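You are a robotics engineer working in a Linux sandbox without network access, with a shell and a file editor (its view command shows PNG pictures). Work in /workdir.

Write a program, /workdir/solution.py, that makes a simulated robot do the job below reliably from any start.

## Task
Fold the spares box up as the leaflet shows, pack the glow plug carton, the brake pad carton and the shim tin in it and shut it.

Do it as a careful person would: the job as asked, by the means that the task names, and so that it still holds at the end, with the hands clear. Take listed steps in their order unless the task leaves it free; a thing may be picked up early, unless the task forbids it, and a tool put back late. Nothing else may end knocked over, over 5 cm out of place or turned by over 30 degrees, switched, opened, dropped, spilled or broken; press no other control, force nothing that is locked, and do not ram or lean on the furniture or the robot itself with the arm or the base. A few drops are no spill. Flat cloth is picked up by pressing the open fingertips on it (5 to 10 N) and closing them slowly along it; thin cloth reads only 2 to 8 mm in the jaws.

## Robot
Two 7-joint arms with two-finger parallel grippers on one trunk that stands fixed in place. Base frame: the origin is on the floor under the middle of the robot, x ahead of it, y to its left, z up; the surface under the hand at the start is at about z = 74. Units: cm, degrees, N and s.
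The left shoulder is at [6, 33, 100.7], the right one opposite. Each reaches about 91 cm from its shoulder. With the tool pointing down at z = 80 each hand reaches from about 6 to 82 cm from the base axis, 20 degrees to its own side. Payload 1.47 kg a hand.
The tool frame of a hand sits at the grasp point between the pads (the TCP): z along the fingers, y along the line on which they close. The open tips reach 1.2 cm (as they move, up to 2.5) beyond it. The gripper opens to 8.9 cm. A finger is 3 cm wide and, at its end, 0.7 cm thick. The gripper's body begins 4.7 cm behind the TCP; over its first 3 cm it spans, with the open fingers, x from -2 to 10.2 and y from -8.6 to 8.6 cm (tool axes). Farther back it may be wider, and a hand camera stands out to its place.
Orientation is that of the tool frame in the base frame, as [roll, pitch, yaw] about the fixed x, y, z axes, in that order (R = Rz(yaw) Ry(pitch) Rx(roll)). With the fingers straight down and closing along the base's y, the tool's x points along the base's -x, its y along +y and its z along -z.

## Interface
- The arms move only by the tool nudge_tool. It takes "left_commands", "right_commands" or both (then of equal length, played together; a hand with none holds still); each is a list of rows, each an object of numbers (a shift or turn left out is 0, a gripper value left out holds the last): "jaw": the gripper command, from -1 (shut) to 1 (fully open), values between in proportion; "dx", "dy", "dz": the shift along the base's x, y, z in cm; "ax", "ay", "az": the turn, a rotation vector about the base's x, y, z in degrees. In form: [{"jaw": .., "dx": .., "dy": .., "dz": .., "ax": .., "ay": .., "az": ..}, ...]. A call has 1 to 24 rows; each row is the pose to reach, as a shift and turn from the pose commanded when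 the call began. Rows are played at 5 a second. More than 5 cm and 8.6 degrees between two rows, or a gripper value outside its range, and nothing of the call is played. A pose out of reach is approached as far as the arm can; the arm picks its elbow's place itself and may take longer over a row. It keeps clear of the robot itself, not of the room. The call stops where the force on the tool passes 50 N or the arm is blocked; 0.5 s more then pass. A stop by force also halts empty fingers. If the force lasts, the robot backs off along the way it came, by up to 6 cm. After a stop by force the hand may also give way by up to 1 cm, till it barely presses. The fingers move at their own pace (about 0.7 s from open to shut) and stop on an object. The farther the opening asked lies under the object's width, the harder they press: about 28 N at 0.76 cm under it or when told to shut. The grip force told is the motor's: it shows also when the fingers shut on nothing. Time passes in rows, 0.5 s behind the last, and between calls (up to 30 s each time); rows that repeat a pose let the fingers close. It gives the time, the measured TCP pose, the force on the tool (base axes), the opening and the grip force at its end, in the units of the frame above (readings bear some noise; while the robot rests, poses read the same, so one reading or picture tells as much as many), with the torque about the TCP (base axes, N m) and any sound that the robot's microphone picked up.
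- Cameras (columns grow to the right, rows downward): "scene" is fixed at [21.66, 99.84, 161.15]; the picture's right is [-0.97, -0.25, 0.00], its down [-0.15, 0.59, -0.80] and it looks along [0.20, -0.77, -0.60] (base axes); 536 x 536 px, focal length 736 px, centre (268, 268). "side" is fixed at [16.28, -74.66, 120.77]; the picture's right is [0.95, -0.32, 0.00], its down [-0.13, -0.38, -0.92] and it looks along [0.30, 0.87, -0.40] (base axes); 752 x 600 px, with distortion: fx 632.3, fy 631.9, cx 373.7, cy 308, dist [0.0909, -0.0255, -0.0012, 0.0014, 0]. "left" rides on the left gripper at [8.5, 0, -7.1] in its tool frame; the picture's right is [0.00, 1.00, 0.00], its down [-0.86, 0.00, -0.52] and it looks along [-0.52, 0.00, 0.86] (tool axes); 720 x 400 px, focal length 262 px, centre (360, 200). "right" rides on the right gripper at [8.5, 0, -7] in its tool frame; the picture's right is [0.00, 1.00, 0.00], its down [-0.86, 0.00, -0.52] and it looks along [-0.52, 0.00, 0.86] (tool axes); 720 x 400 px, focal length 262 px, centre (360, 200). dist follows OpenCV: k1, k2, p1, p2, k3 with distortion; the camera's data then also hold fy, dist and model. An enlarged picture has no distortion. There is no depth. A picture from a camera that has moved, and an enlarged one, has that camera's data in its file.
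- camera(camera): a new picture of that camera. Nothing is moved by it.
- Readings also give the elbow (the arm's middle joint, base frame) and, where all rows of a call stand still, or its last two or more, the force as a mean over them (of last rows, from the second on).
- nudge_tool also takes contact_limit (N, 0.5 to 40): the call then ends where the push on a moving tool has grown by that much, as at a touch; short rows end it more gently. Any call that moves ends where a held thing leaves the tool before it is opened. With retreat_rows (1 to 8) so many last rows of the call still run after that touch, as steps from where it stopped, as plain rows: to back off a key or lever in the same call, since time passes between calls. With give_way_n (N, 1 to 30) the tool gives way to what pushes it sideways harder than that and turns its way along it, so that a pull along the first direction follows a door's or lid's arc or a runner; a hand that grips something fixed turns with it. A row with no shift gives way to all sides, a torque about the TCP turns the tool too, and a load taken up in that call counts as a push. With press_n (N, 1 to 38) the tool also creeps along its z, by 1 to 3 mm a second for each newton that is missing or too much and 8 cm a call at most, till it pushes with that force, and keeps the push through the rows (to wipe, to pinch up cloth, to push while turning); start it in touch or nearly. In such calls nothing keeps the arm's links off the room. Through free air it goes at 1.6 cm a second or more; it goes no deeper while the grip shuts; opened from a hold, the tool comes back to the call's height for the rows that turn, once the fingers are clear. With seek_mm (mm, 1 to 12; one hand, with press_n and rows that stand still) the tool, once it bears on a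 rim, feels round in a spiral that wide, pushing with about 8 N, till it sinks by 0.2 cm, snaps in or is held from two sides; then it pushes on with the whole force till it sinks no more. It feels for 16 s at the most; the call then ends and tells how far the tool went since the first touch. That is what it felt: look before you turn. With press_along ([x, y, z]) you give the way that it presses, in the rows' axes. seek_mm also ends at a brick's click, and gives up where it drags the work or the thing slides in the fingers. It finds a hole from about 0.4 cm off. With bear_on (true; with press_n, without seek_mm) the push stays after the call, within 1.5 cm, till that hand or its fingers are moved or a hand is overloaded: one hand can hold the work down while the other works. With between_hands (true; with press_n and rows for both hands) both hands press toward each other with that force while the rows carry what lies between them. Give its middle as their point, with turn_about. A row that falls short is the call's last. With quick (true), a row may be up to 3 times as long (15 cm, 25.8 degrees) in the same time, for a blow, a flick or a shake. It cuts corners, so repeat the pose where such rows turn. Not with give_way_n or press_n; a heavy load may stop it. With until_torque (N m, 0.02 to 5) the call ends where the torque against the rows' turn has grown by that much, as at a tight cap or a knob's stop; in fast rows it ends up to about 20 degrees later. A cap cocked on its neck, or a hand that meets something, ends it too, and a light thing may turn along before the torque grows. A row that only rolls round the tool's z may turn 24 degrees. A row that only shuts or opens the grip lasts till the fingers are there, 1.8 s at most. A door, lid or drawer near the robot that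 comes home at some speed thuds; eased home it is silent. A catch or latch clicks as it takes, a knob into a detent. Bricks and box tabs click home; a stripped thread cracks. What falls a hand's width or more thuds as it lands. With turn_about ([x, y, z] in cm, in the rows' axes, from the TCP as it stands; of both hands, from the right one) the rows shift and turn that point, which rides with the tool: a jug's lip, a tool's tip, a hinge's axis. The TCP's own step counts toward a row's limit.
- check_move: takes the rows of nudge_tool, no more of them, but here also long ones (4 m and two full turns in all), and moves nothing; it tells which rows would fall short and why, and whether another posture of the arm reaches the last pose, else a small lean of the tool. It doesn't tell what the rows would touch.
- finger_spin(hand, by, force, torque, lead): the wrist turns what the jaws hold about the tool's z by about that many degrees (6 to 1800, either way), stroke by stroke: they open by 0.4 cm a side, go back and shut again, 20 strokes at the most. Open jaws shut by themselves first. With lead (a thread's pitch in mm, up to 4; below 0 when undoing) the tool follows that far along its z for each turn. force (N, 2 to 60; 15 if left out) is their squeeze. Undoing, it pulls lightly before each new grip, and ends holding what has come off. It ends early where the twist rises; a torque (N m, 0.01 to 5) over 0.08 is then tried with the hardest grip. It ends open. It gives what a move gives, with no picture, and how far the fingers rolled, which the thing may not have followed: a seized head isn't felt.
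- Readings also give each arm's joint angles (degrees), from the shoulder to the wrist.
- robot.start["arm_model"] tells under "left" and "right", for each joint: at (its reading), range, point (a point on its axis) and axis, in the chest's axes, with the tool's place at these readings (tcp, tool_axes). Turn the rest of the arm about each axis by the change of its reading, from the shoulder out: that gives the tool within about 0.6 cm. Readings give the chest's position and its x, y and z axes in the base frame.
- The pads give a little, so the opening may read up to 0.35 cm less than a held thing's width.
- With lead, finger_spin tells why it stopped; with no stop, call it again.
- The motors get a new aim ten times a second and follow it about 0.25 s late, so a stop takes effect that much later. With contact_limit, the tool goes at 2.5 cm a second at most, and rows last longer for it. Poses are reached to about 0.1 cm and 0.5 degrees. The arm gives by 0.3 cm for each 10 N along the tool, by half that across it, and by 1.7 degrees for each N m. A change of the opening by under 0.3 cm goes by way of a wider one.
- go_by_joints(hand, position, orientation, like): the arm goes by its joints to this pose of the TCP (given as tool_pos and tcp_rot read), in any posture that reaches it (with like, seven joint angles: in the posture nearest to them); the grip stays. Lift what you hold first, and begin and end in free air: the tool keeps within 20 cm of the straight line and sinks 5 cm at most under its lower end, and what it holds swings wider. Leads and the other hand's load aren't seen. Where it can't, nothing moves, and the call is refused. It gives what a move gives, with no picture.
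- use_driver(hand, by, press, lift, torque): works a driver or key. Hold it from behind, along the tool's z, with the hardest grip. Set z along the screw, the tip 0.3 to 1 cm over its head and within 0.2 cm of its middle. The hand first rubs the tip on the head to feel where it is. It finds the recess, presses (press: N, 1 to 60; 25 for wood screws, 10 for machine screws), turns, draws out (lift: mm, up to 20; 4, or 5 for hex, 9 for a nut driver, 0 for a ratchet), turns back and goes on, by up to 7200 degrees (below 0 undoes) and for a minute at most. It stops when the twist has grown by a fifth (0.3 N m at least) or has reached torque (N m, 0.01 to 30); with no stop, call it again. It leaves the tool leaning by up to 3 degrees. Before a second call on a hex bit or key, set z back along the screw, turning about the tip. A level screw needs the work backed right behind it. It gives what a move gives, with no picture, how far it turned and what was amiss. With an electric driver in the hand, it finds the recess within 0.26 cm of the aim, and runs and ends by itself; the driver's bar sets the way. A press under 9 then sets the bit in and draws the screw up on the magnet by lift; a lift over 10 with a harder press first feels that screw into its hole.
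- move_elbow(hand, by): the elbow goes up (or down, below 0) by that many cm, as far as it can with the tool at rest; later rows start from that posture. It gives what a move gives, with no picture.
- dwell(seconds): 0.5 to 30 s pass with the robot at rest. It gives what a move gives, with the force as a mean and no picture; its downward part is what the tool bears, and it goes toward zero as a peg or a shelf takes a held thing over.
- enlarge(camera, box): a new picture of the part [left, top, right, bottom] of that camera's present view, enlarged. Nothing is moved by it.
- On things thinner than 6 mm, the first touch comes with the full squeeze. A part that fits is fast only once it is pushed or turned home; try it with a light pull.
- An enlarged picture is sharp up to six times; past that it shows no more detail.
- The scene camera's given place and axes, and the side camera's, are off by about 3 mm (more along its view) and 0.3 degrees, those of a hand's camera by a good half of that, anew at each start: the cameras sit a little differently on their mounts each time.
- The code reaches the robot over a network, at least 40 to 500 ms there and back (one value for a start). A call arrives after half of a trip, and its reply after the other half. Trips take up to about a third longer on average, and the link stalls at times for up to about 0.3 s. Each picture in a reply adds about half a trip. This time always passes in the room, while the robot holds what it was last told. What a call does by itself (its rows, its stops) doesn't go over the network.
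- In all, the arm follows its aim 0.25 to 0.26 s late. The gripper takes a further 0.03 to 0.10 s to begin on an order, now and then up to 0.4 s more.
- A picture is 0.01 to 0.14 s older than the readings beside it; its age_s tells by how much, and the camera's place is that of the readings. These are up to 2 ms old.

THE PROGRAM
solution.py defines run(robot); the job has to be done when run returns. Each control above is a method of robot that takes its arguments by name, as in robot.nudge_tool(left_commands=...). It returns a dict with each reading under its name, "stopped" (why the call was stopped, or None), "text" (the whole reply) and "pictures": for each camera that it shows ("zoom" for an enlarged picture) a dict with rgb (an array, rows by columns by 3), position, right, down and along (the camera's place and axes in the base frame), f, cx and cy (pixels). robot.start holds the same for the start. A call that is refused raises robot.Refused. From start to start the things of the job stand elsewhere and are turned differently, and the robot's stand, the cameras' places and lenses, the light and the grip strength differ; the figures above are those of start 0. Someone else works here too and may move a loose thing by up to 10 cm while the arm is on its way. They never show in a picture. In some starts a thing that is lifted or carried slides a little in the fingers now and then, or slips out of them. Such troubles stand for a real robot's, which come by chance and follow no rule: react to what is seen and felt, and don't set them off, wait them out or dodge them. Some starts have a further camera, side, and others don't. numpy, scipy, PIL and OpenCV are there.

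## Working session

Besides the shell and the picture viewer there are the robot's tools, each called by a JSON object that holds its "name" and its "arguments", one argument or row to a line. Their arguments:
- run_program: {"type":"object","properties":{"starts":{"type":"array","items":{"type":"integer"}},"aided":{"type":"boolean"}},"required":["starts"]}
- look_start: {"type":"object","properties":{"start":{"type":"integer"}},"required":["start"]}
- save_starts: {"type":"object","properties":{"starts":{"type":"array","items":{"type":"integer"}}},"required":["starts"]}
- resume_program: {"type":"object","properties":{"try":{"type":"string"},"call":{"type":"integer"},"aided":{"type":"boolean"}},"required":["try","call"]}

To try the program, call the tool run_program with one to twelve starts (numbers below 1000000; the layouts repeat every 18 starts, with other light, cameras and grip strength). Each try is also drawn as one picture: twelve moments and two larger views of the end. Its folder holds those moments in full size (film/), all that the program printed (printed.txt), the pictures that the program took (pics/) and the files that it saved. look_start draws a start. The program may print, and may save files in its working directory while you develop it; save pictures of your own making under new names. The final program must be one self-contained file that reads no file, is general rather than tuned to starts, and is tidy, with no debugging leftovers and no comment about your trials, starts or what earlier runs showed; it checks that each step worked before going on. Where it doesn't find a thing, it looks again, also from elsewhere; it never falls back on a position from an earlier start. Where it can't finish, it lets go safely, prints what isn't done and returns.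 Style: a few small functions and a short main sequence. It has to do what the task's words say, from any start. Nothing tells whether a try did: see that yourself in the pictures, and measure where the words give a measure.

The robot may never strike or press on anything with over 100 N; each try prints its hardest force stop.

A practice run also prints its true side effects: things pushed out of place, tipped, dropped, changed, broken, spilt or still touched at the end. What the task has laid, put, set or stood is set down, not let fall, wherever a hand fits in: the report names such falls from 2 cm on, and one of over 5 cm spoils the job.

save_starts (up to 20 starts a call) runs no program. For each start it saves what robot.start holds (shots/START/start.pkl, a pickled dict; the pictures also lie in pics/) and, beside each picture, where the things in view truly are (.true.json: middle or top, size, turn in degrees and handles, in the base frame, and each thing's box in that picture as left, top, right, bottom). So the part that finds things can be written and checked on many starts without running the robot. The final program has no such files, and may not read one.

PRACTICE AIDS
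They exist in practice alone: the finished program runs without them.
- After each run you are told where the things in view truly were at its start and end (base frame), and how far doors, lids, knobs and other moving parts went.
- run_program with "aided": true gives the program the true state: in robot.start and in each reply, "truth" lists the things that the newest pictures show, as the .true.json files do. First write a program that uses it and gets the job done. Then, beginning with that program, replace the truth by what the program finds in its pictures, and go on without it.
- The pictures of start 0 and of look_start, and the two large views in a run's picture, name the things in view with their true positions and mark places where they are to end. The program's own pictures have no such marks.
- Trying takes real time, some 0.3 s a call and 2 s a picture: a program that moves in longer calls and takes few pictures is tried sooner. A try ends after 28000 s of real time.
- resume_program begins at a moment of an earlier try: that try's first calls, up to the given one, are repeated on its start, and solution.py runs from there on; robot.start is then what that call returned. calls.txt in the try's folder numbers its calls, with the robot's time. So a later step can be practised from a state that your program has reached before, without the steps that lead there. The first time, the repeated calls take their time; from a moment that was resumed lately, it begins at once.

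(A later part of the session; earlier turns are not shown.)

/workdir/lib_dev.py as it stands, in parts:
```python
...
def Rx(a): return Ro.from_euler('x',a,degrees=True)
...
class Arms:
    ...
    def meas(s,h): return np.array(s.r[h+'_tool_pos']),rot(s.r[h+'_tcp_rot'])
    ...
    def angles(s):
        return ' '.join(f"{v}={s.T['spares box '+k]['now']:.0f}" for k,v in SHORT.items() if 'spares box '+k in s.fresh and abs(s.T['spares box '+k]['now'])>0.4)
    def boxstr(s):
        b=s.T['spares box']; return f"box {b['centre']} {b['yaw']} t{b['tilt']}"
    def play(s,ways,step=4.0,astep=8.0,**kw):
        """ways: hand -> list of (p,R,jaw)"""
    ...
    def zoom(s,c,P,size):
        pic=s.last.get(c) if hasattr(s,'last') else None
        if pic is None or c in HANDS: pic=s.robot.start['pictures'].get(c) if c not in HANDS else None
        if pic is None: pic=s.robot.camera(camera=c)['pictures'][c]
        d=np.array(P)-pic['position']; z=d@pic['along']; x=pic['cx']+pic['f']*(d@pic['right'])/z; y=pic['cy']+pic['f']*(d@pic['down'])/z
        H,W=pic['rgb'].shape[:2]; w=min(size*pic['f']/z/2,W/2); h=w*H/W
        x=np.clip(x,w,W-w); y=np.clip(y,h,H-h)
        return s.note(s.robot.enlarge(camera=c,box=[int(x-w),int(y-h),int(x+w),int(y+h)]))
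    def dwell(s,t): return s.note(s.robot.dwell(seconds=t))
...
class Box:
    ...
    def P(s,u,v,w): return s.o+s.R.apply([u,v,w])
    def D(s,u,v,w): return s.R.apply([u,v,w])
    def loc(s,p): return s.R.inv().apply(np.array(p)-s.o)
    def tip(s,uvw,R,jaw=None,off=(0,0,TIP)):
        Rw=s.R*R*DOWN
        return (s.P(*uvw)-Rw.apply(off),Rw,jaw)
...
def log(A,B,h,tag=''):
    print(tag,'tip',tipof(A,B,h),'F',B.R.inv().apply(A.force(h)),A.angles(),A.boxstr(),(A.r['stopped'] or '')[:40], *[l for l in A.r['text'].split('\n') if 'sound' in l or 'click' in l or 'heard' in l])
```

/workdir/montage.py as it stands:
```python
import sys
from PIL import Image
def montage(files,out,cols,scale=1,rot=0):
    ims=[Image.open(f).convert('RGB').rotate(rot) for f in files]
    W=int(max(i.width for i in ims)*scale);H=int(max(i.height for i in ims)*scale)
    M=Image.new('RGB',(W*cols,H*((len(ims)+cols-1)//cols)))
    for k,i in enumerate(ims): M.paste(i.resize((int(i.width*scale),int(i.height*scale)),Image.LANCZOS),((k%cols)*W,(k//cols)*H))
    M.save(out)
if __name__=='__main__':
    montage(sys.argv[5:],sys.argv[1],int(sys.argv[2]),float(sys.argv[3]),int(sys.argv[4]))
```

{"name": "run_program", "arguments": {
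  "starts": [0],
  "aided": true
}}

```text
start 0: the program ran to its end; ended at 24 s after 18 calls; force stops 0; side effects: spares box is still touched; picture: runs/006_start0/film.png
truly, at the start (base frame, cm): spares box middle [42.0, -3.0, 74.1], turned -86.0 degrees; glow plug carton middle [30.9, 18.3, 74.9], turned -6.0 degrees; spares box inside top [42.2, -3.0, 74.3], turned -86.0 degrees; brake pad carton middle [39.6, 17.0, 74.9], turned -138.0 degrees; shim tin middle [38.9, -19.8, 74.9], turned -121.0 degrees; spares box right side middle [42.7, -12.8, 74.1], turned to 0.0 degrees (shut 90.0, open 0.0); spares box right back ear middle [52.0, -12.1, 74.1], turned to 0.0 degrees (shut 90.0, open 0.0); spares box right front ear middle [33.2, -13.4, 74.1], turned to -0.0 degrees (shut 90.0, open 0.0); spares box back wall middle [51.3, -2.4, 74.1], turned to -0.0 degrees (shut 90.0, open 0.0); spares box front wall middle [32.7, -3.7, 74.1], turned to -0.0 degrees (shut 90.0, open 0.0); spares box wall top middle [30.3, -3.8, 74.1], turned to -0.0 degrees (shut 90.0, open 0.0); spares box right lid wing middle [61.0, -10.5, 74.1], turned to 0.0 degrees (shut 90.0, open 0.0); spares box inner wall middle [27.8, -4.0, 74.1], turned to 0.0 degrees (shut 90.0, open 0.0); spares box lid middle [60.1, -1.8, 74.1], turned to 0.0 degrees (shut 90.0, open 0.0); spares box left side middle [41.4, 6.8, 74.1], turned to 0.0 degrees (shut 90.0, open 0.0); spares box left back ear middle [50.6, 7.4, 74.1], turned to 0.0 degrees (shut 90.0, open 0.0)
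truly, at the end (base frame, cm): spares box middle [42.1, -3.0, 74.1], turned -86.0 degrees; glow plug carton middle [30.9, 18.3, 74.9], turned -6.0 degrees; spares box inside top [42.2, -3.0, 74.3], turned -86.0 degrees; brake pad carton middle [39.6, 17.0, 74.9], turned -138.0 degrees; shim tin middle [38.9, -19.8, 74.9], turned -121.0 degrees; spares box left side middle [41.4, 6.8, 74.1], turned to 0.0 degrees (shut 90.0, open 0.0); spares box right side middle [42.7, -12.8, 74.1], turned to 0.0 degrees (shut 90.0, open 0.0); spares box right back ear middle [52.0, -12.1, 74.1], turned to 0.0 degrees (shut 90.0, open 0.0); spares box left back ear middle [50.6, 7.4, 74.2], turned to 0.0 degrees (shut 90.0, open 0.0); spares box back wall middle [51.4, -2.4, 74.1], turned to 0.0 degrees (shut 90.0, open 0.0); spares box left front ear middle [31.9, 6.1, 74.2], turned to 0.0 degrees (shut 90.0, open 0.0); spares box front wall middle [32.7, -3.7, 74.2], turned to 0.0 degrees (shut 90.0, open 0.0); spares box wall top middle [30.3, -3.8, 74.2], turned to -0.0 degrees (shut 90.0, open 0.0); spares box right front ear middle [33.2, -13.4, 74.2], turned to -0.0 degrees (shut 90.0, open 0.0); spares box inner wall middle [27.8, -4.0, 74.2], turned to -0.0 degrees (shut 90.0, open 0.0); spares box right lid wing middle [61.0, -10.5, 74.2], turned to -0.0 degrees (shut 90.0, open 0.0)
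truly, parts that move: spares box right side turns from 90 (shut) to 0 (open) degrees: 0 at the start, 0 to 5.4 on the way, 0 at the end; spares box right back ear turns from 90 (shut) to 0 (open) degrees: 0 at the start, 0 to 0 on the way, 0 at the end; spares box right front ear turns from 90 (shut) to 0 (open) degrees: -0 at the start, -0 to -0 on the way, -0 at the end; spares box back wall turns from 90 (shut) to 0 (open) degrees: -0 at the start, -0 to -0 on the way, 0 at the end; spares box front wall turns from 90 (shut) to 0 (open) degrees: -0 at the start, -0 to -0 on the way, 0 at the end; spares box wall top turns from 90 (shut) to 0 (open) degrees: -0 at the start, -0 to -0 on the way, -0 at the end; spares box right lid wing turns from 90 (shut) to 0 (open) degrees: 0 at the start, 0 to 0 on the way, -0 at the end; spares box inner wall turns from 90 (shut) to 0 (open) degrees: 0 at the start, 0 to 0 on the way, -0 at the end
 tip [0.08 3.92 0.53] F [ 0.24 -0.82  0.5 ]  box [42.0, -3.0, 74.1] -86.0 t0 stopped in row 6 (left hand): the force 
 tip [0.09 3.92 0.37] F [-1.44  2.31 12.6 ]  box [42.0, -3.0, 74.1] -86.0 t0 
5.7, -32.9, -124.6, 143.7, 1.8, 1.2, -155.1]
left_elbow: [24.56, 36.62, 123.85]
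right_tool_pos: [45.84, -15.97, 77.62]
right_tcp_rot: [179.9, -0.1, -175.8]
right_wrist_force: [-0.3, 0.1, 0.1]
right_mean force: [0.04, -0.07, -0.07]
right_torque: [0.01, -0.03, -0.02]
right_gripper_width: 0.0
right_gripper_force: 22.5
right_joint angles: [62.0, 17.1, -37.6, 135.9, 19.9, 32.1, -175.6]
right_elbow: [14.85, -23.48, 127.71]
left joints allow a turn about the tool's z of: [80.0, -360.0]
chest position: [-0.02, -0.01, 100.69]
chest axes: [[1.0, 0.0, 0.0002], [0.0, 1.0, -0.0001], [-0.0002, 0.0001, 1.0]]
 tip [  3.   -13.27   0.  ] F [-0.32 -0.28  0.3 ]  box [42.0, -3.0, 74.1] -86.0 t0 stopped in row 10 (right hand): the forc
 tip [  3.   -13.25   0.  ] F [-0.39 -1.28  0.5 ]  box [42.0, -3.0, 74.1] -86.0 t0 
 tip [  2.92 -12.67   0.  ] F [-0.79  0.16  1.7 ]  box [42.0, -3.0, 74.1] -86.0 t0 stopped in row 8 (right hand): the force
 tip [  2.89 -12.55   0.16] F [-1.02 -4.54 -0.3 ] RS=2 box [42.0, -3.0, 74.1] -86.0 t0 
 tip [  2.86 -12.51   0.42] F [ 0.42 -5.44 -2.2 ] RS=5 box [42.0, -3.0, 74.1] -86.0 t0 
 tip [  2.9  -12.11   0.85] F [0.07 1.   0.5 ]  box [42.1, -3.0, 74.1] -86.0 t0 
 tip [  2.84 -11.33   1.17] F [0.62 0.26 0.5 ]  box [42.1, -3.0, 74.1] -86.0 t0 
 tip [  2.9  -10.4    1.47] F [ 1.   -0.07 -0.1 ]  box [42.1, -3.0, 74.1] -86.0 t0 
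 tip [ 2.9  -9.62  1.77] F [0.51 0.16 0.3 ]  box [42.1, -3.0, 74.1] -86.0 t0 
 tip [ 2.84 -8.78  2.09] F [-0.51 -0.06 -0.2 ]  box [42.1, -3.0, 74.1] -86.0 t0 
 tip [ 2.88 -7.9   2.37] F [-0.43 -0.47 -0.1 ]  box [42.1, -3.0, 74.1] -86.0 t0
```

```bash
cd /workdir; python3 montage.py tmp/b.png 2 0.8 0 $(ls runs/006_start0/pics/*zoom.png | tail -2) runs/006_start0/pics/0*scene.png; cat runs/006_start0/calls.txt | tr '\n' ';'
```

```text
1 2.3 s nudge_tool;2 3.6 s nudge_tool;3 5.3 s nudge_tool;4 6.9 s nudge_tool;5 9.5 s nudge_tool;6 10.3 s nudge_tool;7 12.4 s nudge_tool;8 12.5 s enlarge;9 14.0 s nudge_tool;10 15.4 s nudge_tool;11 16.8 s nudge_tool;12 18.1 s nudge_tool;13 19.6 s nudge_tool;14 20.9 s nudge_tool;15 22.3 s nudge_tool;16 23.7 s nudge_tool;17 23.8 s enlarge;18 23.9 s camera;
```

View /workdir/tmp/b.png

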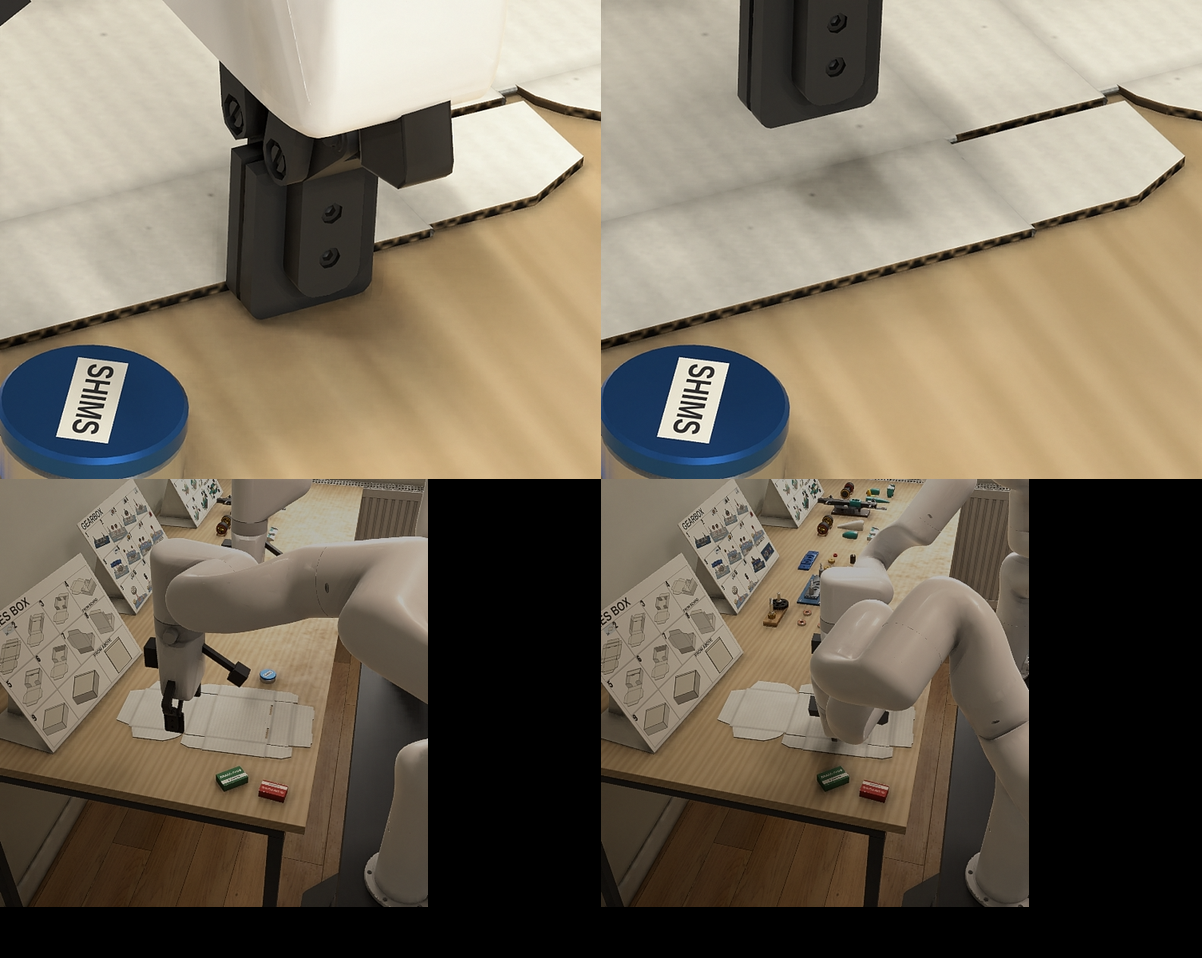

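```bash
cd /workdir; cat >> lib_dev.py <<'E'
def tiplen(w): return float(np.interp(w,[0,2.2,4.44,6.7,8.9],[2.44,2.47,2.36,1.95,1.24]))
def mlog(A,B,h,off,tag=''):
    p,R=A.meas(h); F=A.r.get(h+'_mean force',A.r[h+'_wrist_force'])
    print(tag,'pt',B.loc(p+R.apply(off)),'F',B.R.inv().apply(F),A.angles(),A.boxstr(),'STOP' if A.r['stopped'] else '', *[l for l in A.r['text'].split('\n') if 'sound' in l or 'click' in l or 'heard' in l])
E
cat lib_dev.py > solution.py; cat >> solution.py <<'E'
def run(robot):
    A=Arms(robot); B=Box(A)
    RL=Rx(-35); RR=Rx(8); off=(0,-2.22,2.36)
    T=lambda v,w,R=RR,j=None:B.tip((3,v,w),R,j,off)
    A.play({'left':[B.tip((0,5,12),RL,-1)],'right':[T(-12.6,10,j=0)]})
    A.play({'left':[B.tip((0,5,1.2),RL,-1)],'right':[T(-12.6,1)]})
    A.play({'left':[B.tip((0,5,0),RL)]},contact_limit=3,step=0.2)
    A.play({'left':[(*A.cmd['left'],None)]*5},press_n=20,press_along=[0,0,-1],bear_on=True); log(A,B,'left')
    L=lambda t='':mlog(A,B,'right',off,t)
    A.play({'right':[T(-12.6,-0.5)]},contact_limit=2,step=0.15); L()
    p,R=A.cmd['right']
    A.play({'right':[(p+B.D(0,1.5,0.05),R,None)]},contact_limit=5,step=0.1); L()
    for i in range(5):
        p,R=A.cmd['right']
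        A.play({'right':[(p+[0,0,0.4*k/4],R,None) for k in (1,2,3,4,4,4,4)]},press_n=9,press_along=list(B.D(0,1,0))); L()
    A.zoom('side',B.P(3,-12,1),14)
    if A.T['spares box right side']['now']<15: return
    def arc(a,r=3.6): 
        a=np.radians(a); return T(-7.6-r*np.cos(a)-0.15*np.sin(a),0.15+r*np.sin(a)-0.15*np.cos(a))
    a0=30
    for amax in (60,90,110,130):
        for a in range(a0,amax+1,10):
            A.play({'right':[arc(a-5),arc(a),arc(a),arc(a),arc(a)]}); L(f'a{a}')
        A.play({'right':[arc(a) for a in range(amax,amax-55,-10)]}); L('back'); A.dwell(3); L('wait')
        a0=amax
        A.play({'right':[arc(a) for a in range(amax-50,amax-5,10)]})
E
```

```text
(no output)
```

{"name": "run_program", "arguments": {
  "starts": [0],
  "aided": true
}}

```text
start 0: the program ran to its end; ended at 22 s after 12 calls; force stops 0; side effects: spares box is still touched; picture: runs/007_start0/film.png
truly, at the start (base frame, cm): spares box middle [42.0, -3.0, 74.1], turned -86.0 degrees; glow plug carton middle [30.9, 18.3, 74.9], turned -6.0 degrees; spares box inside top [42.2, -3.0, 74.3], turned -86.0 degrees; brake pad carton middle [39.6, 17.0, 74.9], turned -138.0 degrees; shim tin middle [38.9, -19.8, 74.9], turned -121.0 degrees; spares box right side middle [42.7, -12.8, 74.1], turned to 0.0 degrees (shut 90.0, open 0.0); spares box right back ear middle [52.0, -12.1, 74.1], turned to 0.0 degrees (shut 90.0, open 0.0); spares box right front ear middle [33.2, -13.4, 74.1], turned to -0.0 degrees (shut 90.0, open 0.0); spares box back wall middle [51.3, -2.4, 74.1], turned to -0.0 degrees (shut 90.0, open 0.0); spares box front wall middle [32.7, -3.7, 74.1], turned to -0.0 degrees (shut 90.0, open 0.0); spares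 box wall top middle [30.3, -3.8, 74.1], turned to -0.0 degrees (shut 90.0, open 0.0); spares box right lid wing middle [61.0, -10.5, 74.1], turned to 0.0 degrees (shut 90.0, open 0.0); spares box inner wall middle [27.8, -4.0, 74.1], turned to 0.0 degrees (shut 90.0, open 0.0); spares box lid middle [60.1, -1.8, 74.1], turned to 0.0 degrees (shut 90.0, open 0.0); spares box left side middle [41.4, 6.8, 74.1], turned to 0.0 degrees (shut 90.0, open 0.0); spares box left back ear middle [50.6, 7.4, 74.1], turned to 0.0 degrees (shut 90.0, open 0.0)
truly, at the end (base frame, cm): spares box middle [42.1, -3.0, 74.1], turned -86.0 degrees; glow plug carton middle [30.9, 18.3, 74.9], turned -6.0 degrees; spares box inside top [42.2, -3.0, 74.3], turned -86.0 degrees; brake pad carton middle [39.6, 17.0, 74.9], turned -138.0 degrees; shim tin middle [38.9, -19.8, 74.9], turned -121.0 degrees; spares box left side middle [41.4, 6.8, 74.2], turned to 0.6 degrees (shut 90.0, open 0.0); spares box right side middle [42.8, -12.8, 74.2], turned to 0.1 degrees (shut 90.0, open 0.0); spares box right back ear middle [52.0, -12.1, 74.2], turned to 0.1 degrees (shut 90.0, open 0.0); spares box back wall middle [51.4, -2.3, 74.2], turned to 0.1 degrees (shut 90.0, open 0.0); spares box left back ear middle [50.6, 7.4, 74.2], turned to 0.1 degrees (shut 90.0, open 0.0); spares box left front ear middle [31.9, 6.1, 74.2], turned to 0.0 degrees (shut 90.0, open 0.0); spares box front wall middle [32.8, -3.6, 74.2], turned to 0.0 degrees (shut 90.0, open 0.0); spares box wall top middle [30.3, -3.8, 74.2], turned to -0.0 degrees (shut 90.0, open 0.0); spares box right front ear middle [33.3, -13.4, 74.2], turned to -0.0 degrees (shut 90.0, open 0.0); spares box inner wall middle [27.8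, -4.0, 74.2], turned to -0.0 degrees (shut 90.0, open 0.0); spares box right lid wing middle [61.0, -10.5, 74.2], turned to 0.0 degrees (shut 90.0, open 0.0)
truly, parts that move: spares box right side turns from 90 (shut) to 0 (open) degrees: 0 at the start, 0 to 13.4 on the way, 0.1 at the end; spares box right back ear turns from 90 (shut) to 0 (open) degrees: 0 at the start, 0 to 0.1 on the way, 0.1 at the end; spares box right front ear turns from 90 (shut) to 0 (open) degrees: -0 at the start, -0 to -0 on the way, -0 at the end; spares box back wall turns from 90 (shut) to 0 (open) degrees: -0 at the start, -0 to 0.1 on the way, 0.1 at the end; spares box front wall turns from 90 (shut) to 0 (open) degrees: -0 at the start, -0 to -0 on the way, 0 at the end; spares box wall top turns from 90 (shut) to 0 (open) degrees: -0 at the start, -0 to -0 on the way, -0 at the end; spares box right lid wing turns from 90 (shut) to 0 (open) degrees: 0 at the start, 0 to 0 on the way, 0 at the end; spares box inner wall turns from 90 (shut) to 0 (open) degrees: 0 at the start, 0 to 0 on the way, -0 at the end
 tip [0.01 4.88 0.4 ] F [-4.02  2.69 20.8 ]  box [42.0, -3.0, 74.1] -86.0 t0 
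 pt [  2.95 -12.57   0.09] F [-0.11 -0.09 -0.2 ]  box [42.0, -3.0, 74.1] -86.0 t0 STOP
 pt [  2.95 -11.91   0.08] F [ 0.59 -1.55 -0.9 ]  box [42.1, -3.0, 74.1] -86.0 t0 STOP
 pt [  2.95 -11.8    0.39] F [ 1.03 -8.17 -0.48] RS=4 box [42.1, -3.0, 74.1] -86.0 t0 
 pt [  2.94 -11.71   0.78] F [ 1.42 -9.11 -1.43] RS=9 box [42.1, -3.0, 74.1] -86.0 t0 
 pt [  2.95 -11.66   1.12] F [ 1.36 -8.5  -1.92] RS=13 box [42.1, -3.0, 74.2] -86.0 t0 
 pt [  2.94 -10.08   1.7 ] F [ 0.06 -0.09  0.03] LS=1 box [42.1, -3.0, 74.1] -86.0 t0 
 pt [ 2.95 -7.44  2.11] F [-0.1   0.1  -0.11] LS=1 box [42.1, -3.0, 74.1] -86.0 t0
```

```bash
cd /workdir; cat lib_dev.py > solution.py; cat >> solution.py <<'E'
def run(robot):
    A=Arms(robot); B=Box(A)
    RL=Rx(-35); RR=Rx(5); off=(0,-2.22,2.36)
    T=lambda v,w,R=RR,j=None:B.tip((3,v,w),R,j,off)
    A.play({'left':[B.tip((2,2,12),RL,-1)],'right':[T(-12.6,10,j=0)]})
    A.play({'left':[B.tip((2,2,1.2),RL,-1)],'right':[T(-12.6,1)]})
    A.play({'left':[B.tip((2,2,0),RL)]},contact_limit=3,step=0.2)
    A.play({'left':[(*A.cmd['left'],None)]*5},press_n=32,press_along=[0,0,-1],bear_on=True); log(A,B,'left')
    def L(t=''):
        mlog(A,B,'right',off,t); a=np.radians(A.T['spares box right side']['now']); F=-B.R.inv().apply(A.r.get('right_mean force',A.r['right_wrist_force']))
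        print('      along %.1f perp %.1f'%(F[1]*np.cos(a)-F[2]*np.sin(a),F[1]*np.sin(a)+F[2]*np.cos(a)))
    A.play({'right':[T(-12.6,-0.5)]},contact_limit=2,step=0.15); L()
    p,R=A.cmd['right']
    A.play({'right':[(p+B.D(0,1.5,-0.02),R,None)]},contact_limit=5,step=0.1); L()
    A.play({'right':[(*A.cmd['right'],None)]*4},press_n=18,press_along=list(B.D(0,1,0))); L()
    c0=np.array([3,-7.6,0.15])
    for i in range(8):
        p,R=A.cmd['right']; a=np.radians(5*i+2.5)
        t=B.D(0,np.sin(a),np.cos(a))*4.25*np.radians(5)
        A.play({'right':[(p+t*k/2,R,None) for k in (1,2,2,2,2)]},press_n=18,press_along=list(B.D(0,np.cos(a),-np.sin(a)))); L()
        if i>1 and A.T['spares box right side']['now']<5*i-8: break
    A.zoom('side',B.P(3,-12,1),14)
E
```

```text
(no output)
```

{"name": "run_program", "arguments": {
  "starts": [0],
  "aided": true
}}

```text
start 0: the program ran to its end; ended at 27 s after 16 calls; force stops 0; side effects: spares box is still touched; spares box right side is still touched; picture: runs/008_start0/film.png
truly, at the start (base frame, cm): spares box middle [42.0, -3.0, 74.1], turned -86.0 degrees; glow plug carton middle [30.9, 18.3, 74.9], turned -6.0 degrees; spares box inside top [42.2, -3.0, 74.3], turned -86.0 degrees; brake pad carton middle [39.6, 17.0, 74.9], turned -138.0 degrees; shim tin middle [38.9, -19.8, 74.9], turned -121.0 degrees; spares box right side middle [42.7, -12.8, 74.1], turned to 0.0 degrees (shut 90.0, open 0.0); spares box right back ear middle [52.0, -12.1, 74.1], turned to 0.0 degrees (shut 90.0, open 0.0); spares box right front ear middle [33.2, -13.4, 74.1], turned to -0.0 degrees (shut 90.0, open 0.0); spares box back wall middle [51.3, -2.4, 74.1], turned to -0.0 degrees (shut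 90.0, open 0.0); spares box front wall middle [32.7, -3.7, 74.1], turned to -0.0 degrees (shut 90.0, open 0.0); spares box wall top middle [30.3, -3.8, 74.1], turned to -0.0 degrees (shut 90.0, open 0.0); spares box right lid wing middle [61.0, -10.5, 74.1], turned to 0.0 degrees (shut 90.0, open 0.0); spares box inner wall middle [27.8, -4.0, 74.1], turned to 0.0 degrees (shut 90.0, open 0.0); spares box lid middle [60.1, -1.8, 74.1], turned to 0.0 degrees (shut 90.0, open 0.0); spares box left side middle [41.4, 6.8, 74.1], turned to 0.0 degrees (shut 90.0, open 0.0); spares box left back ear middle [50.6, 7.4, 74.1], turned to 0.0 degrees (shut 90.0, open 0.0)
truly, at the end (base frame, cm): spares box middle [42.1, -2.9, 74.1], turned -86.0 degrees; glow plug carton middle [30.9, 18.3, 74.9], turned -6.0 degrees; spares box inside top [42.3, -2.9, 74.3], turned -86.0 degrees; brake pad carton middle [39.6, 17.0, 74.9], turned -138.0 degrees; shim tin middle [38.9, -19.8, 74.9], turned -121.0 degrees; spares box right side middle [42.7, -12.1, 75.7], turned to 44.5 degrees (shut 90.0, open 0.0); spares box left side middle [41.5, 6.9, 74.1], turned to 0.1 degrees (shut 90.0, open 0.0); spares box right back ear middle [52.0, -11.5, 75.6], turned to 0.1 degrees (shut 90.0, open 0.0); spares box back wall middle [51.4, -2.3, 74.1], turned to 0.2 degrees (shut 90.0, open 0.0); spares box left back ear middle [50.7, 7.5, 74.1], turned to 0.2 degrees (shut 90.0, open 0.0); spares box front wall middle [32.8, -3.6, 74.2], turned to 0.0 degrees (shut 90.0, open 0.0); spares box right front ear middle [33.2, -12.7, 75.7], turned to -0.0 degrees (shut 90.0, open 0.0); spares box left front ear middle [31.9, 6.2, 74.2], turned to 0.0 degrees (shut 90.0, open 0.0); spares box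 wall top middle [30.3, -3.7, 74.2], turned to -0.0 degrees (shut 90.0, open 0.0); spares box right lid wing middle [61.1, -10.5, 74.2], turned to -0.0 degrees (shut 90.0, open 0.0); spares box lid middle [60.2, -1.7, 74.2], turned to -0.0 degrees (shut 90.0, open 0.0)
truly, parts that move: spares box right side turns from 90 (shut) to 0 (open) degrees: 0 at the start, 0 to 44.5 on the way, 44.5 at the end; spares box right back ear turns from 90 (shut) to 0 (open) degrees: 0 at the start, 0 to 0.1 on the way, 0.1 at the end; spares box right front ear turns from 90 (shut) to 0 (open) degrees: -0 at the start, -0 to -0 on the way, -0 at the end; spares box back wall turns from 90 (shut) to 0 (open) degrees: -0 at the start, -0 to 0.2 on the way, 0.2 at the end; spares box front wall turns from 90 (shut) to 0 (open) degrees: -0 at the start, -0 to -0 on the way, 0 at the end; spares box wall top turns from 90 (shut) to 0 (open) degrees: -0 at the start, -0 to -0 on the way, -0 at the end; spares box right lid wing turns from 90 (shut) to 0 (open) degrees: 0 at the start, 0 to 0 on the way, -0 at the end; spares box inner wall turns from 90 (shut) to 0 (open) degrees: 0 at the start, 0 to 0 on the way, 0 at the end
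 tip [2.02 1.9  0.37] F [-6.69  7.49 34.  ]  box [42.1, -3.0, 74.1] -86.0 t0 
 pt [  2.88 -12.53   0.06] F [-0.32 -0.28  0.3 ]  box [42.1, -3.0, 74.1] -86.0 t0 STOP
      along 0.3 perp -0.3
 pt [  2.91 -11.95   0.06] F [ 1.58 -1.71  0.  ]  box [42.1, -3.0, 74.1] -86.0 t0 STOP
      along 1.7 perp 0.0
 pt [  2.9  -11.72   0.01] F [  1.29 -13.52   2.36]  box [42.1, -3.0, 74.1] -86.0 t0 
      along 13.5 perp -2.4
 pt [  2.9  -11.69   0.24] F [  2.63 -17.98  -0.12] RS=3 box [42.1, -3.0, 74.1] -86.0 t0 
      along 17.9 perp 1.1
 pt [  2.9  -11.63   0.61] F [  2.71 -17.9    0.36] RS=8 box [42.1, -3.0, 74.1] -86.0 t0 
      along 17.8 perp 2.2
 pt [  2.91 -11.55   0.99] F [  2.08 -18.53   0.95] RS=14 box [42.1, -3.0, 74.1] -86.0 t0 
      along 18.2 perp 3.4
 pt [  2.89 -11.41   1.36] F [  2.2  -18.63   1.56] RS=19 box [42.1, -3.0, 74.1] -86.0 t0 
      along 18.1 perp 4.5
 pt [  2.91 -11.26   1.76] F [  1.58 -18.4    3.3 ] RS=24 box [42.1, -3.0, 74.1] -86.0 t0 
      along 18.1 perp 4.6
 pt [  2.9  -11.01   2.19] F [ -0.   -17.53   6.07] RS=31 box [42.1, -2.9, 74.1] -86.0 t0 
      along 18.2 perp 3.8
 pt [  2.9  -10.73   2.6 ] F [ -0.62 -16.39   7.18] RS=38 box [42.1, -2.9, 74.1] -86.0 t0 
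      along 17.3 perp 4.4
 pt [  2.92 -10.41   2.97] F [ -2.41 -15.48   8.92] RS=44 box [42.1, -2.9, 74.1] -86.0 t0 
      along 17.3 perp 4.5
```

```bash
cd /workdir
cat lib_dev.py > solution.py; cat >> solution.py <<'E'
def run(robot):
    A=Arms(robot); B=Box(A)
    RL=Rx(-35); RR=Rx(5); off=(0,-2.22,2.36)
    T=lambda v,w,R=RR,j=None:B.tip((3,v,w),R,j,off)
    def L(t=''):
        mlog(A,B,'right',off,t)
    A.play({'right':[T(-12,3.6),T(-13,3)]}); L('rel'); A.dwell(5); L('5s')
    RR=Rx(25)
    def arc(a,r=3.2): 
        a=np.radians(a); return T(-7.6-r*np.cos(a)-0.15*np.sin(a),0.15+r*np.sin(a)-0.15*np.cos(a),RR)
    A.play({'right':[T(-13,1.0,RR,1)]}); off=(0,-4.45,1.24)
    A.play({'right':[T(-13,0.6,RR)]}); L()
    A.play({'right':[T(-11.5,0.6,RR),arc(20),arc(30),arc(40),arc(40),arc(40)]}); L()
    a0=40
    for amax in (70,90,110,125):
        A.play({'right':[arc(a) for a in range(a0,amax+1,5)]+[arc(amax)]*3}); L(f'a{amax}')
        if amax==110: A.dwell(10); L('held10')
        A.play({'right':[arc(a) for a in range(amax,amax-55,-10)]}); L('back'); A.dwell(10); L('wait')
        a0=amax-50
    A.dwell(30); L('wait'); A.dwell(30); L('wait')
    A.zoom('side',B.P(3,-8,1),24)
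E
```

```text
(no output)
```

{"name": "resume_program", "arguments": {
  "try": "008_start0",
  "call": 15,
  "aided": true
}}

```text
start 0: the program ran to its end; ended at 174 s after 22 calls; force stops 0; side effects: spares box is still touched; spares box right side is still touched; picture: runs/009_start0/film.png
truly, at the start (base frame, cm): spares box middle [42.0, -3.0, 74.1], turned -86.0 degrees; glow plug carton middle [30.9, 18.3, 74.9], turned -6.0 degrees; spares box inside top [42.2, -3.0, 74.3], turned -86.0 degrees; brake pad carton middle [39.6, 17.0, 74.9], turned -138.0 degrees; shim tin middle [38.9, -19.8, 74.9], turned -121.0 degrees; spares box right side middle [42.7, -12.8, 74.1], turned to 0.0 degrees (shut 90.0, open 0.0); spares box right back ear middle [52.0, -12.1, 74.1], turned to 0.0 degrees (shut 90.0, open 0.0); spares box right front ear middle [33.2, -13.4, 74.1], turned to -0.0 degrees (shut 90.0, open 0.0); spares box back wall middle [51.3, -2.4, 74.1], turned to -0.0 degrees (shut 90.0, open 0.0); spares box front wall middle [32.7, -3.7, 74.1], turned to -0.0 degrees (shut 90.0, open 0.0); spares box wall top middle [30.3, -3.8, 74.1], turned to -0.0 degrees (shut 90.0, open 0.0); spares box right lid wing middle [61.0, -10.5, 74.1], turned to 0.0 degrees (shut 90.0, open 0.0); spares box inner wall middle [27.8, -4.0, 74.1], turned to 0.0 degrees (shut 90.0, open 0.0); spares box lid middle [60.1, -1.8, 74.1], turned to 0.0 degrees (shut 90.0, open 0.0); spares box left side middle [41.4, 6.8, 74.1], turned to 0.0 degrees (shut 90.0, open 0.0); spares box left back ear middle [50.6, 7.4, 74.1], turned to 0.0 degrees (shut 90.0, open 0.0)
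truly, at the end (base frame, cm): spares box middle [42.3, -3.1, 74.1], turned -86.0 degrees; glow plug carton middle [30.9, 18.3, 74.9], turned -6.0 degrees; spares box inside top [42.5, -3.1, 74.3], turned -86.0 degrees; brake pad carton middle [39.6, 17.0, 74.9], turned -138.0 degrees; shim tin middle [38.9, -19.8, 74.9], turned -121.0 degrees; spares box right side middle [42.9, -11.2, 76.3], turned to 76.7 degrees (shut 90.0, open 0.0); spares box left side middle [41.6, 6.7, 74.2], turned to 0.2 degrees (shut 90.0, open 0.0); spares box right back ear middle [52.1, -10.6, 76.2], turned to 0.1 degrees (shut 90.0, open 0.0); spares box back wall middle [51.6, -2.5, 74.1], turned to 0.2 degrees (shut 90.0, open 0.0); spares box left back ear middle [50.9, 7.3, 74.2], turned to 0.2 degrees (shut 90.0, open 0.0); spares box front wall middle [33.0, -3.7, 74.2], turned to 0.0 degrees (shut 90.0, open 0.0); spares box left front ear middle [32.1, 6.0, 74.2], turned to -0.0 degrees (shut 90.0, open 0.0); spares box right front ear middle [33.4, -11.9, 76.2], turned to -0.0 degrees (shut 90.0, open 0.0); spares box wall top middle [30.5, -3.9, 74.2], turned to -0.0 degrees (shut 90.0, open 0.0); spares box lid middle [60.4, -1.9, 74.2], turned to -0.2 degrees (shut 90.0, open 0.0); spares box inner wall middle [28.1, -4.1, 74.2], turned to -0.0 degrees (shut 90.0, open 0.0)
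truly, parts that move: spares box right side turns from 90 (shut) to 0 (open) degrees: 0 at the start, 0 to 121.1 on the way, 76.7 at the end; spares box right back ear turns from 90 (shut) to 0 (open) degrees: 0 at the start, 0 to 0.1 on the way, 0.1 at the end; spares box right front ear turns from 90 (shut) to 0 (open) degrees: -0 at the start, -0 to -0 on the way, -0 at the end; spares box back wall turns from 90 (shut) to 0 (open) degrees: -0 at the start, -0 to 0.2 on the way, 0.2 at the end; spares box front wall turns from 90 (shut) to 0 (open) degrees: -0 at the start, -0 to -0 on the way, 0 at the end; spares box wall top turns from 90 (shut) to 0 (open) degrees: -0 at the start, -0 to -0 on the way, -0 at the end; spares box right lid wing turns from 90 (shut) to 0 (open) degrees: 0 at the start, 0 to 0 on the way, -0 at the end; spares box inner wall turns from 90 (shut) to 0 (open) degrees: 0 at the start, 0 to 0 on the way, -0 at the end
SHORT right [ 45.86 -13.66  79.54] [ 45.58 -12.69  79.44] None []
rel pt [  2.82 -11.96   2.85] F [-1.13  1.08 -0.5 ] RS=18 box [42.1, -2.9, 74.1] -86.0 t0 
5s pt [  2.82 -12.04   2.79] F [-0.09  0.13 -0.03] RS=18 box [42.1, -3.0, 74.1] -86.0 t0 
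 pt [  3.11 -13.     0.46] F [-0.06  0.61 -0.2 ] RS=18 box [42.1, -3.0, 74.1] -86.0 t0 
 pt [  2.98 -10.35   1.95] F [ 1.38 -2.75 -2.39] RS=45 box [42.1, -3.0, 74.1] -86.0 t0 
a70 pt [ 3.07 -9.14  2.83] F [-2.27 -4.7  -0.76] RS=65 box [42.2, -3.0, 74.1] -86.0 t0 
back pt [  3.19 -10.72   1.06] F [-0.09 -1.3  -0.6 ] RS=34 box [42.2, -3.0, 74.1] -86.0 t0 
wait pt [  3.18 -10.72   1.04] F [ 0.41 -0.99 -0.28] RS=34 box [42.2, -3.0, 74.1] -86.0 t0 
a90 pt [ 3.08 -7.96  3.33] F [-0.35 -3.94 -1.6 ] RS=88 box [42.2, -3.0, 74.1] -86.0 t0 
back pt [  3.14 -10.14   2.02] F [ 0.05 -0.71 -1.  ] RS=48 box [42.2, -3.0, 74.1] -86.0 t0 
wait pt [  3.14 -10.14   2.02] F [ 0.44 -0.84 -0.36] RS=49 box [42.2, -3.0, 74.1] -86.0 t0 
a110 pt [ 3.19 -7.1   3.22] F [-2.39 -7.5   2.27] RS=105 box [42.2, -3.0, 74.1] -86.0 t0 
held10 pt [ 3.24 -7.07  3.21] F [-1.41 -6.88  2.01] RS=106 box [42.3, -3.0, 74.1] -86.0 t0 
back pt [ 2.97 -9.38  2.75] F [-0.26  0.52 -0.7 ] RS=62 box [42.3, -3.0, 74.1] -86.0 t0 
wait pt [ 2.98 -9.4   2.74] F [ 0.15 -0.28 -0.07] RS=62 box [42.3, -3.0, 74.1] -86.0 t0 
a125 pt [ 3.27 -6.45  2.94] F [ -1.23 -10.62   4.41] RS=121 box [42.3, -3.0, 74.1] -86.0 t0 
back pt [ 3.19 -8.62  3.03] F [-0.33 -0.48  0.3 ] RS=77 box [42.3, -3.0, 74.1] -86.0 t0 
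wait pt [ 3.23 -8.62  2.99] F [-0.23 -0.88 -0.2 ] RS=76 box [42.3, -3.1, 74.1] -86.0 t0 
wait pt [ 3.22 -8.64  3.01] F [ 0.44 -1.08 -0.35] RS=76 box [42.3, -3.1, 74.1] -86.0 t0 
wait pt [ 3.22 -8.64  3.01] F [ 0.69 -1.19 -0.3 ] RS=77 box [42.3, -3.1, 74.1] -86.0 t0
```

```bash
cd /workdir
cat > lib_dev.py <<'E'
import numpy as np
from scipy.spatial.transform import Rotation as Ro
np.set_printoptions(precision=2,suppress=True,linewidth=200)
def rot(r): return Ro.from_euler('xyz',r,degrees=True)
DOWN=rot([180,0,180])
def Rz(a): return Ro.from_euler('z',a,degrees=True)
def sind(a): return np.sin(np.radians(a))
def cosd(a): return np.cos(np.radians(a))
HANDS=('left','right'); SIDE={'left':1,'right':-1}; OTHER={'left':'right','right':'left'}
UP=np.array([0,0,1.])
SHORT={'left side':'LS','right side':'RS','left front ear':'LF','right front ear':'RF','left back ear':'LB','right back ear':'RB','front wall':'FW','wall top':'WT','inner wall':'IW','back wall':'BW','lid':'LID','left lid wing':'LW','right lid wing':'RW','lid flap':'FL'}
def tiplen(w): return float(np.interp(w,[0,2.2,4.44,6.7,8.9],[2.44,2.48,2.36,1.95,1.24]))
# pose = [x,y,z (TCP), yaw, leanx, leany (rotvec deg), gap]
def orient(q): return Ro.from_rotvec([q[4],q[5],0],degrees=True)*Rz(q[3])*DOWN
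class Arms:
    def __init__(s,robot):
        s.robot=robot; s.r=robot.start; s.cmd={}; s.T={}
        for h in HANDS:
            s.cmd[h]=np.array([0,0,0,SIDE[h]*150.,0,0,max(0,s.r[h+'_gripper_width'])]); s.sync(h)
            if s.cmd[h][6]<0.2: s.cmd[h][6]=0
        s.note(s.r)
    def note(s,r):
        if 'left_tool_pos' in r: s.r=r
        s.fresh=[]
        for t in r.get('truth',[]): s.T[t['name']]=t; s.fresh.append(t['name'])
        return r
    def meas(s,h): return np.array(s.r[h+'_tool_pos']),rot(s.r[h+'_tcp_rot'])
    def sync(s,h):
        p,R=s.meas(h); q=s.cmd[h].copy(); q[:3]=p
        ax=-R.apply([0,0,1]); c=np.cross(UP,ax); n=np.linalg.norm(c)
        q[4:6]=c[:2]/max(n,1e-9)*np.degrees(np.arctan2(n,ax[2]))
        yaw=(Ro.from_rotvec([q[4],q[5],0],degrees=True).inv()*R*DOWN.inv()).as_rotvec(degrees=True)[2]
        q[3]+=(yaw-q[3]+180)%360-180; s.cmd[h]=q
    def force(s,h): return np.array(s.r.get(h+'_mean force',s.r[h+'_wrist_force']))
    def angles(s):
        return ' '.join(f"{v}={s.T['spares box '+k]['now']:.0f}" for k,v in SHORT.items() if 'spares box '+k in s.fresh and abs(s.T['spares box '+k]['now'])>0.9)
    def ang(s,v): return s.T['spares box '+{b:a for a,b in SHORT.items()}[v]]['now']
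    def boxstr(s):
        b=s.T['spares box']; return f"box {b['centre']} {b['yaw']} t{b['tilt']}"
    def play(s,ways,step=4.0,astep=8.0,**kw):
        hs=list(ways); rows={h:[s.cmd[h]] for h in hs}
        for k in range(len(ways[hs[0]])):
            n=1
            for h in hs:
                d=ways[h][k]-rows[h][-1]
                n=max(n,int(np.ceil(np.linalg.norm(d[:3])/step-1e-6)),int(np.ceil((abs(d[3])+np.linalg.norm(d[4:6]))/astep-1e-6)))
            for h in hs: rows[h]+=list(np.linspace(rows[h][-1],ways[h][k],n+1)[1:])
        N=len(rows[hs[0]])-1; per=int(np.ceil(N/np.ceil(N/21))) if N>24 or max(abs(rows[h][-1][3]-rows[h][0][3]) for h in hs)>150 else 24
        for k in range(1,N+1,per):
            args={}
            for h in hs:
                q0=s.cmd[h]; L=[]; g=q0[6]
                for q in rows[h][k:k+per]:
                    row=dict(zip(['dx','dy','dz','ax','ay','az'],map(float,[*(q[:3]-q0[:3]),*(orient(q)*orient(q0).inv()).as_rotvec(degrees=True)])))
                    if abs(q[6]-g)>1e-6: row['jaw']=float(np.clip(q[6]/4.45-1,-1,1)); g=q[6]
                    L.append(row)
                args[h+'_commands']=L
            s.note(s.robot.nudge_tool(**args,**kw))
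            bad=False
            for h in hs:
                s.cmd[h]=rows[h][k:k+per][-1].copy()
                p,R=s.meas(h); short=[l for l in s.r['text'].split('\n') if 'short by' in l or 'reach' in l]
                if s.r['stopped'] or 'press_n' in kw or short:
                    if short or not ('press_n' in kw or 'contact_limit' in kw): print('SHORT',h,s.cmd[h],p,s.r['stopped'],short); bad=True
                    s.sync(h)
            if s.r['stopped'] or bad: break
        return s.r
    def move(s,h,*qs,**kw): return s.play({h:list(qs)},**kw)
    def shifted(s,h,d): q=s.cmd[h].copy(); q[:3]+=d; return q
    def jaw(s,h,g): q=s.cmd[h].copy(); q[6]=g; return s.move(h,q)
    def cam(s,c): return s.note(s.robot.camera(camera=c))
    def zoom(s,c,P,size):
        if not hasattr(s,'fixed'): s.fixed={}
        pic=s.fixed.get(c) or s.robot.start['pictures'].get(c) if c not in HANDS else None
        if pic is None: pic=s.robot.camera(camera=c)['pictures'][c]; s.fixed[c]=pic
        d=np.array(P)-pic['position']; z=d@pic['along']; x=pic['cx']+pic['f']*(d@pic['right'])/z; y=pic['cy']+pic['f']*(d@pic['down'])/z
        H,W=pic['rgb'].shape[:2]; w=min(size*pic['f']/z/2,W/2); h=w*H/W
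        x=np.clip(x,w,W-w); y=np.clip(y,h,H-h)
        return s.note(s.robot.enlarge(camera=c,box=[int(x-w),int(y-h),int(x+w),int(y+h)]))
    def dwell(s,t): return s.note(s.robot.dwell(seconds=t))
class Box:
    def __init__(s,A):
        b=A.T['spares box']; s.o=np.array([*b['centre'][:2],74.0]); s.a=b['yaw']+90; s.R=Rz(s.a)
    def P(s,*uvw): return s.o+s.R.apply(np.ravel(uvw))
    def D(s,*uvw): return s.R.apply(np.ravel(uvw))
    def loc(s,p): return s.R.inv().apply(np.array(p)-s.o)
    def at(s,uvw,yaw,lean=(0,0),gap=0,off=(0,0,0)):
        """fingertip middle (plus off, box axes before leaning) at uvw; lean = degrees the hand leans toward (u,v)"""
        l=s.D(-lean[1],lean[0],0); q=np.array([0,0,0,yaw+s.a,l[0],l[1],gap])
        q[:3]=s.P(uvw)+Ro.from_rotvec(l,degrees=True).apply(UP*tiplen(gap)-s.D(off)); return q
def log(A,B,h,tag=''):
    p,R=A.meas(h)
    print(tag,h[0],'tip',B.loc(p+R.apply([0,0,tiplen(A.r[h+'_gripper_width'])])),'F',B.R.inv().apply(A.force(h)).round(1),A.angles(),A.boxstr(),'STOP' if A.r['stopped'] else '', *[l for l in A.r['text'].split('\n') if 'sound' in l or 'click' in l or 'heard' in l])
def hold(A,B,h,uv,yaw,lean,force=30,top=0.3):
    A.move(h,B.at((*uv,top+1.2),yaw,lean))
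    A.move(h,B.at((*uv,top-0.6),yaw,lean),contact_limit=4,step=0.3)
    A.move(h,*[A.cmd[h]]*5,press_n=force,press_along=[0,0,-1],bear_on=True)
def lift_edge(A,B,h,hinge,out,L,yaw,amax=48,push=17,lean=0):
    """shut fingers; hinge (u,v), out = outward unit (u,v)"""
    c=np.array([*hinge,0.15]); n=np.array([*out,0.]); off=-0.7*n
    at=lambda r,w:B.at(c+n*r+UP*(w-0.15),yaw,n[:2]*lean,0,off)
    A.move(h,at(L+0.7,0.8))
    A.move(h,at(L+0.7,-0.5),contact_limit=2,step=0.2); log(A,B,h,'table')
    A.move(h,A.shifted(h,B.D(-1.4*n)),contact_limit=5,step=0.15); log(A,B,h,'edge')
    A.move(h,*[A.cmd[h]]*4,press_n=push,press_along=list(B.D(-n)))
    for a0,a1 in ((0,amax/2),(amax/2,amax)):
        e=lambda a:n*cosd(a)+UP*sind(a)
        A.move(h,*[A.shifted(h,B.D(L*(e(a)-e(a0)))) for a in np.linspace(a0,a1,7)[1:]],press_n=push,press_along=list(B.D(-e((a0+a1)/2)))); log(A,B,h,'lift')
def overfold(A,B,h,hinge,out,L,yaw,amax,r=None):
    c=np.array([*hinge,0.15]); n=np.array([*out,0.]); r=r or L-0.8
    def at(x,w,lean): return B.at(c+n*x+UP*(w-0.15),yaw,n[:2]*lean,0,-0.7*n)
    def arc(a): return at(r*cosd(a)+0.15*sind(a),0.15+r*sind(a)-0.15*cosd(a),np.interp(a,[20,60],[10,20]))
    A.move(h,A.shifted(h,B.D(n*1.5+UP*0.3)),at(L+0.8,2.5,5),at(L+0.6,0.5,10)); log(A,B,h,'rel')
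    A.move(h,*[arc(a) for a in range(20,121,10)]); log(A,B,h,'120')
    for a in amax:
        A.move(h,*[arc(b) for b in np.arange(a-20,a+1,5)],arc(a),arc(a),arc(a)); log(A,B,h,f'{a}')
        A.move(h,*[arc(b) for b in np.arange(a,59,-10)]); log(A,B,h,'back')
        if a!=amax[-1]: A.move(h,*[arc(b) for b in np.arange(70,a-20,10)])
E
cat lib_dev.py > solution.py; cat >> solution.py <<'E'
def run(robot):
    A=Arms(robot); B=Box(A)
    A.play({h:[B.at((0,SIDE[h]*16,18),SIDE[h]*180)] for h in HANDS})
    for h in ('right','left'):
        s=SIDE[h]; o=OTHER[h]; B=Box(A)
        A.play({h:[B.at((2,s*13.3,8),s*180)],o:[B.at((2,-s*3,8),-s*180,(0,-s*35))]})
        hold(A,B,o,(2,-s*2.5),-s*180,(0,-s*35)); log(A,B,o,'hold')
        lift_edge(A,B,h,(2,s*7.6),(0,s),4.25,s*180)
        overfold(A,B,h,(2,s*7.6),(0,s),4.25,s*180,[135,145,155] if h=='right' else [150])
        A.play({k:[A.shifted(k,UP*8)] for k in HANDS}); log(A,B,h,'done')
        A.zoom('side',B.P(0,0,2),36)
E
```

```text
(no output)
```

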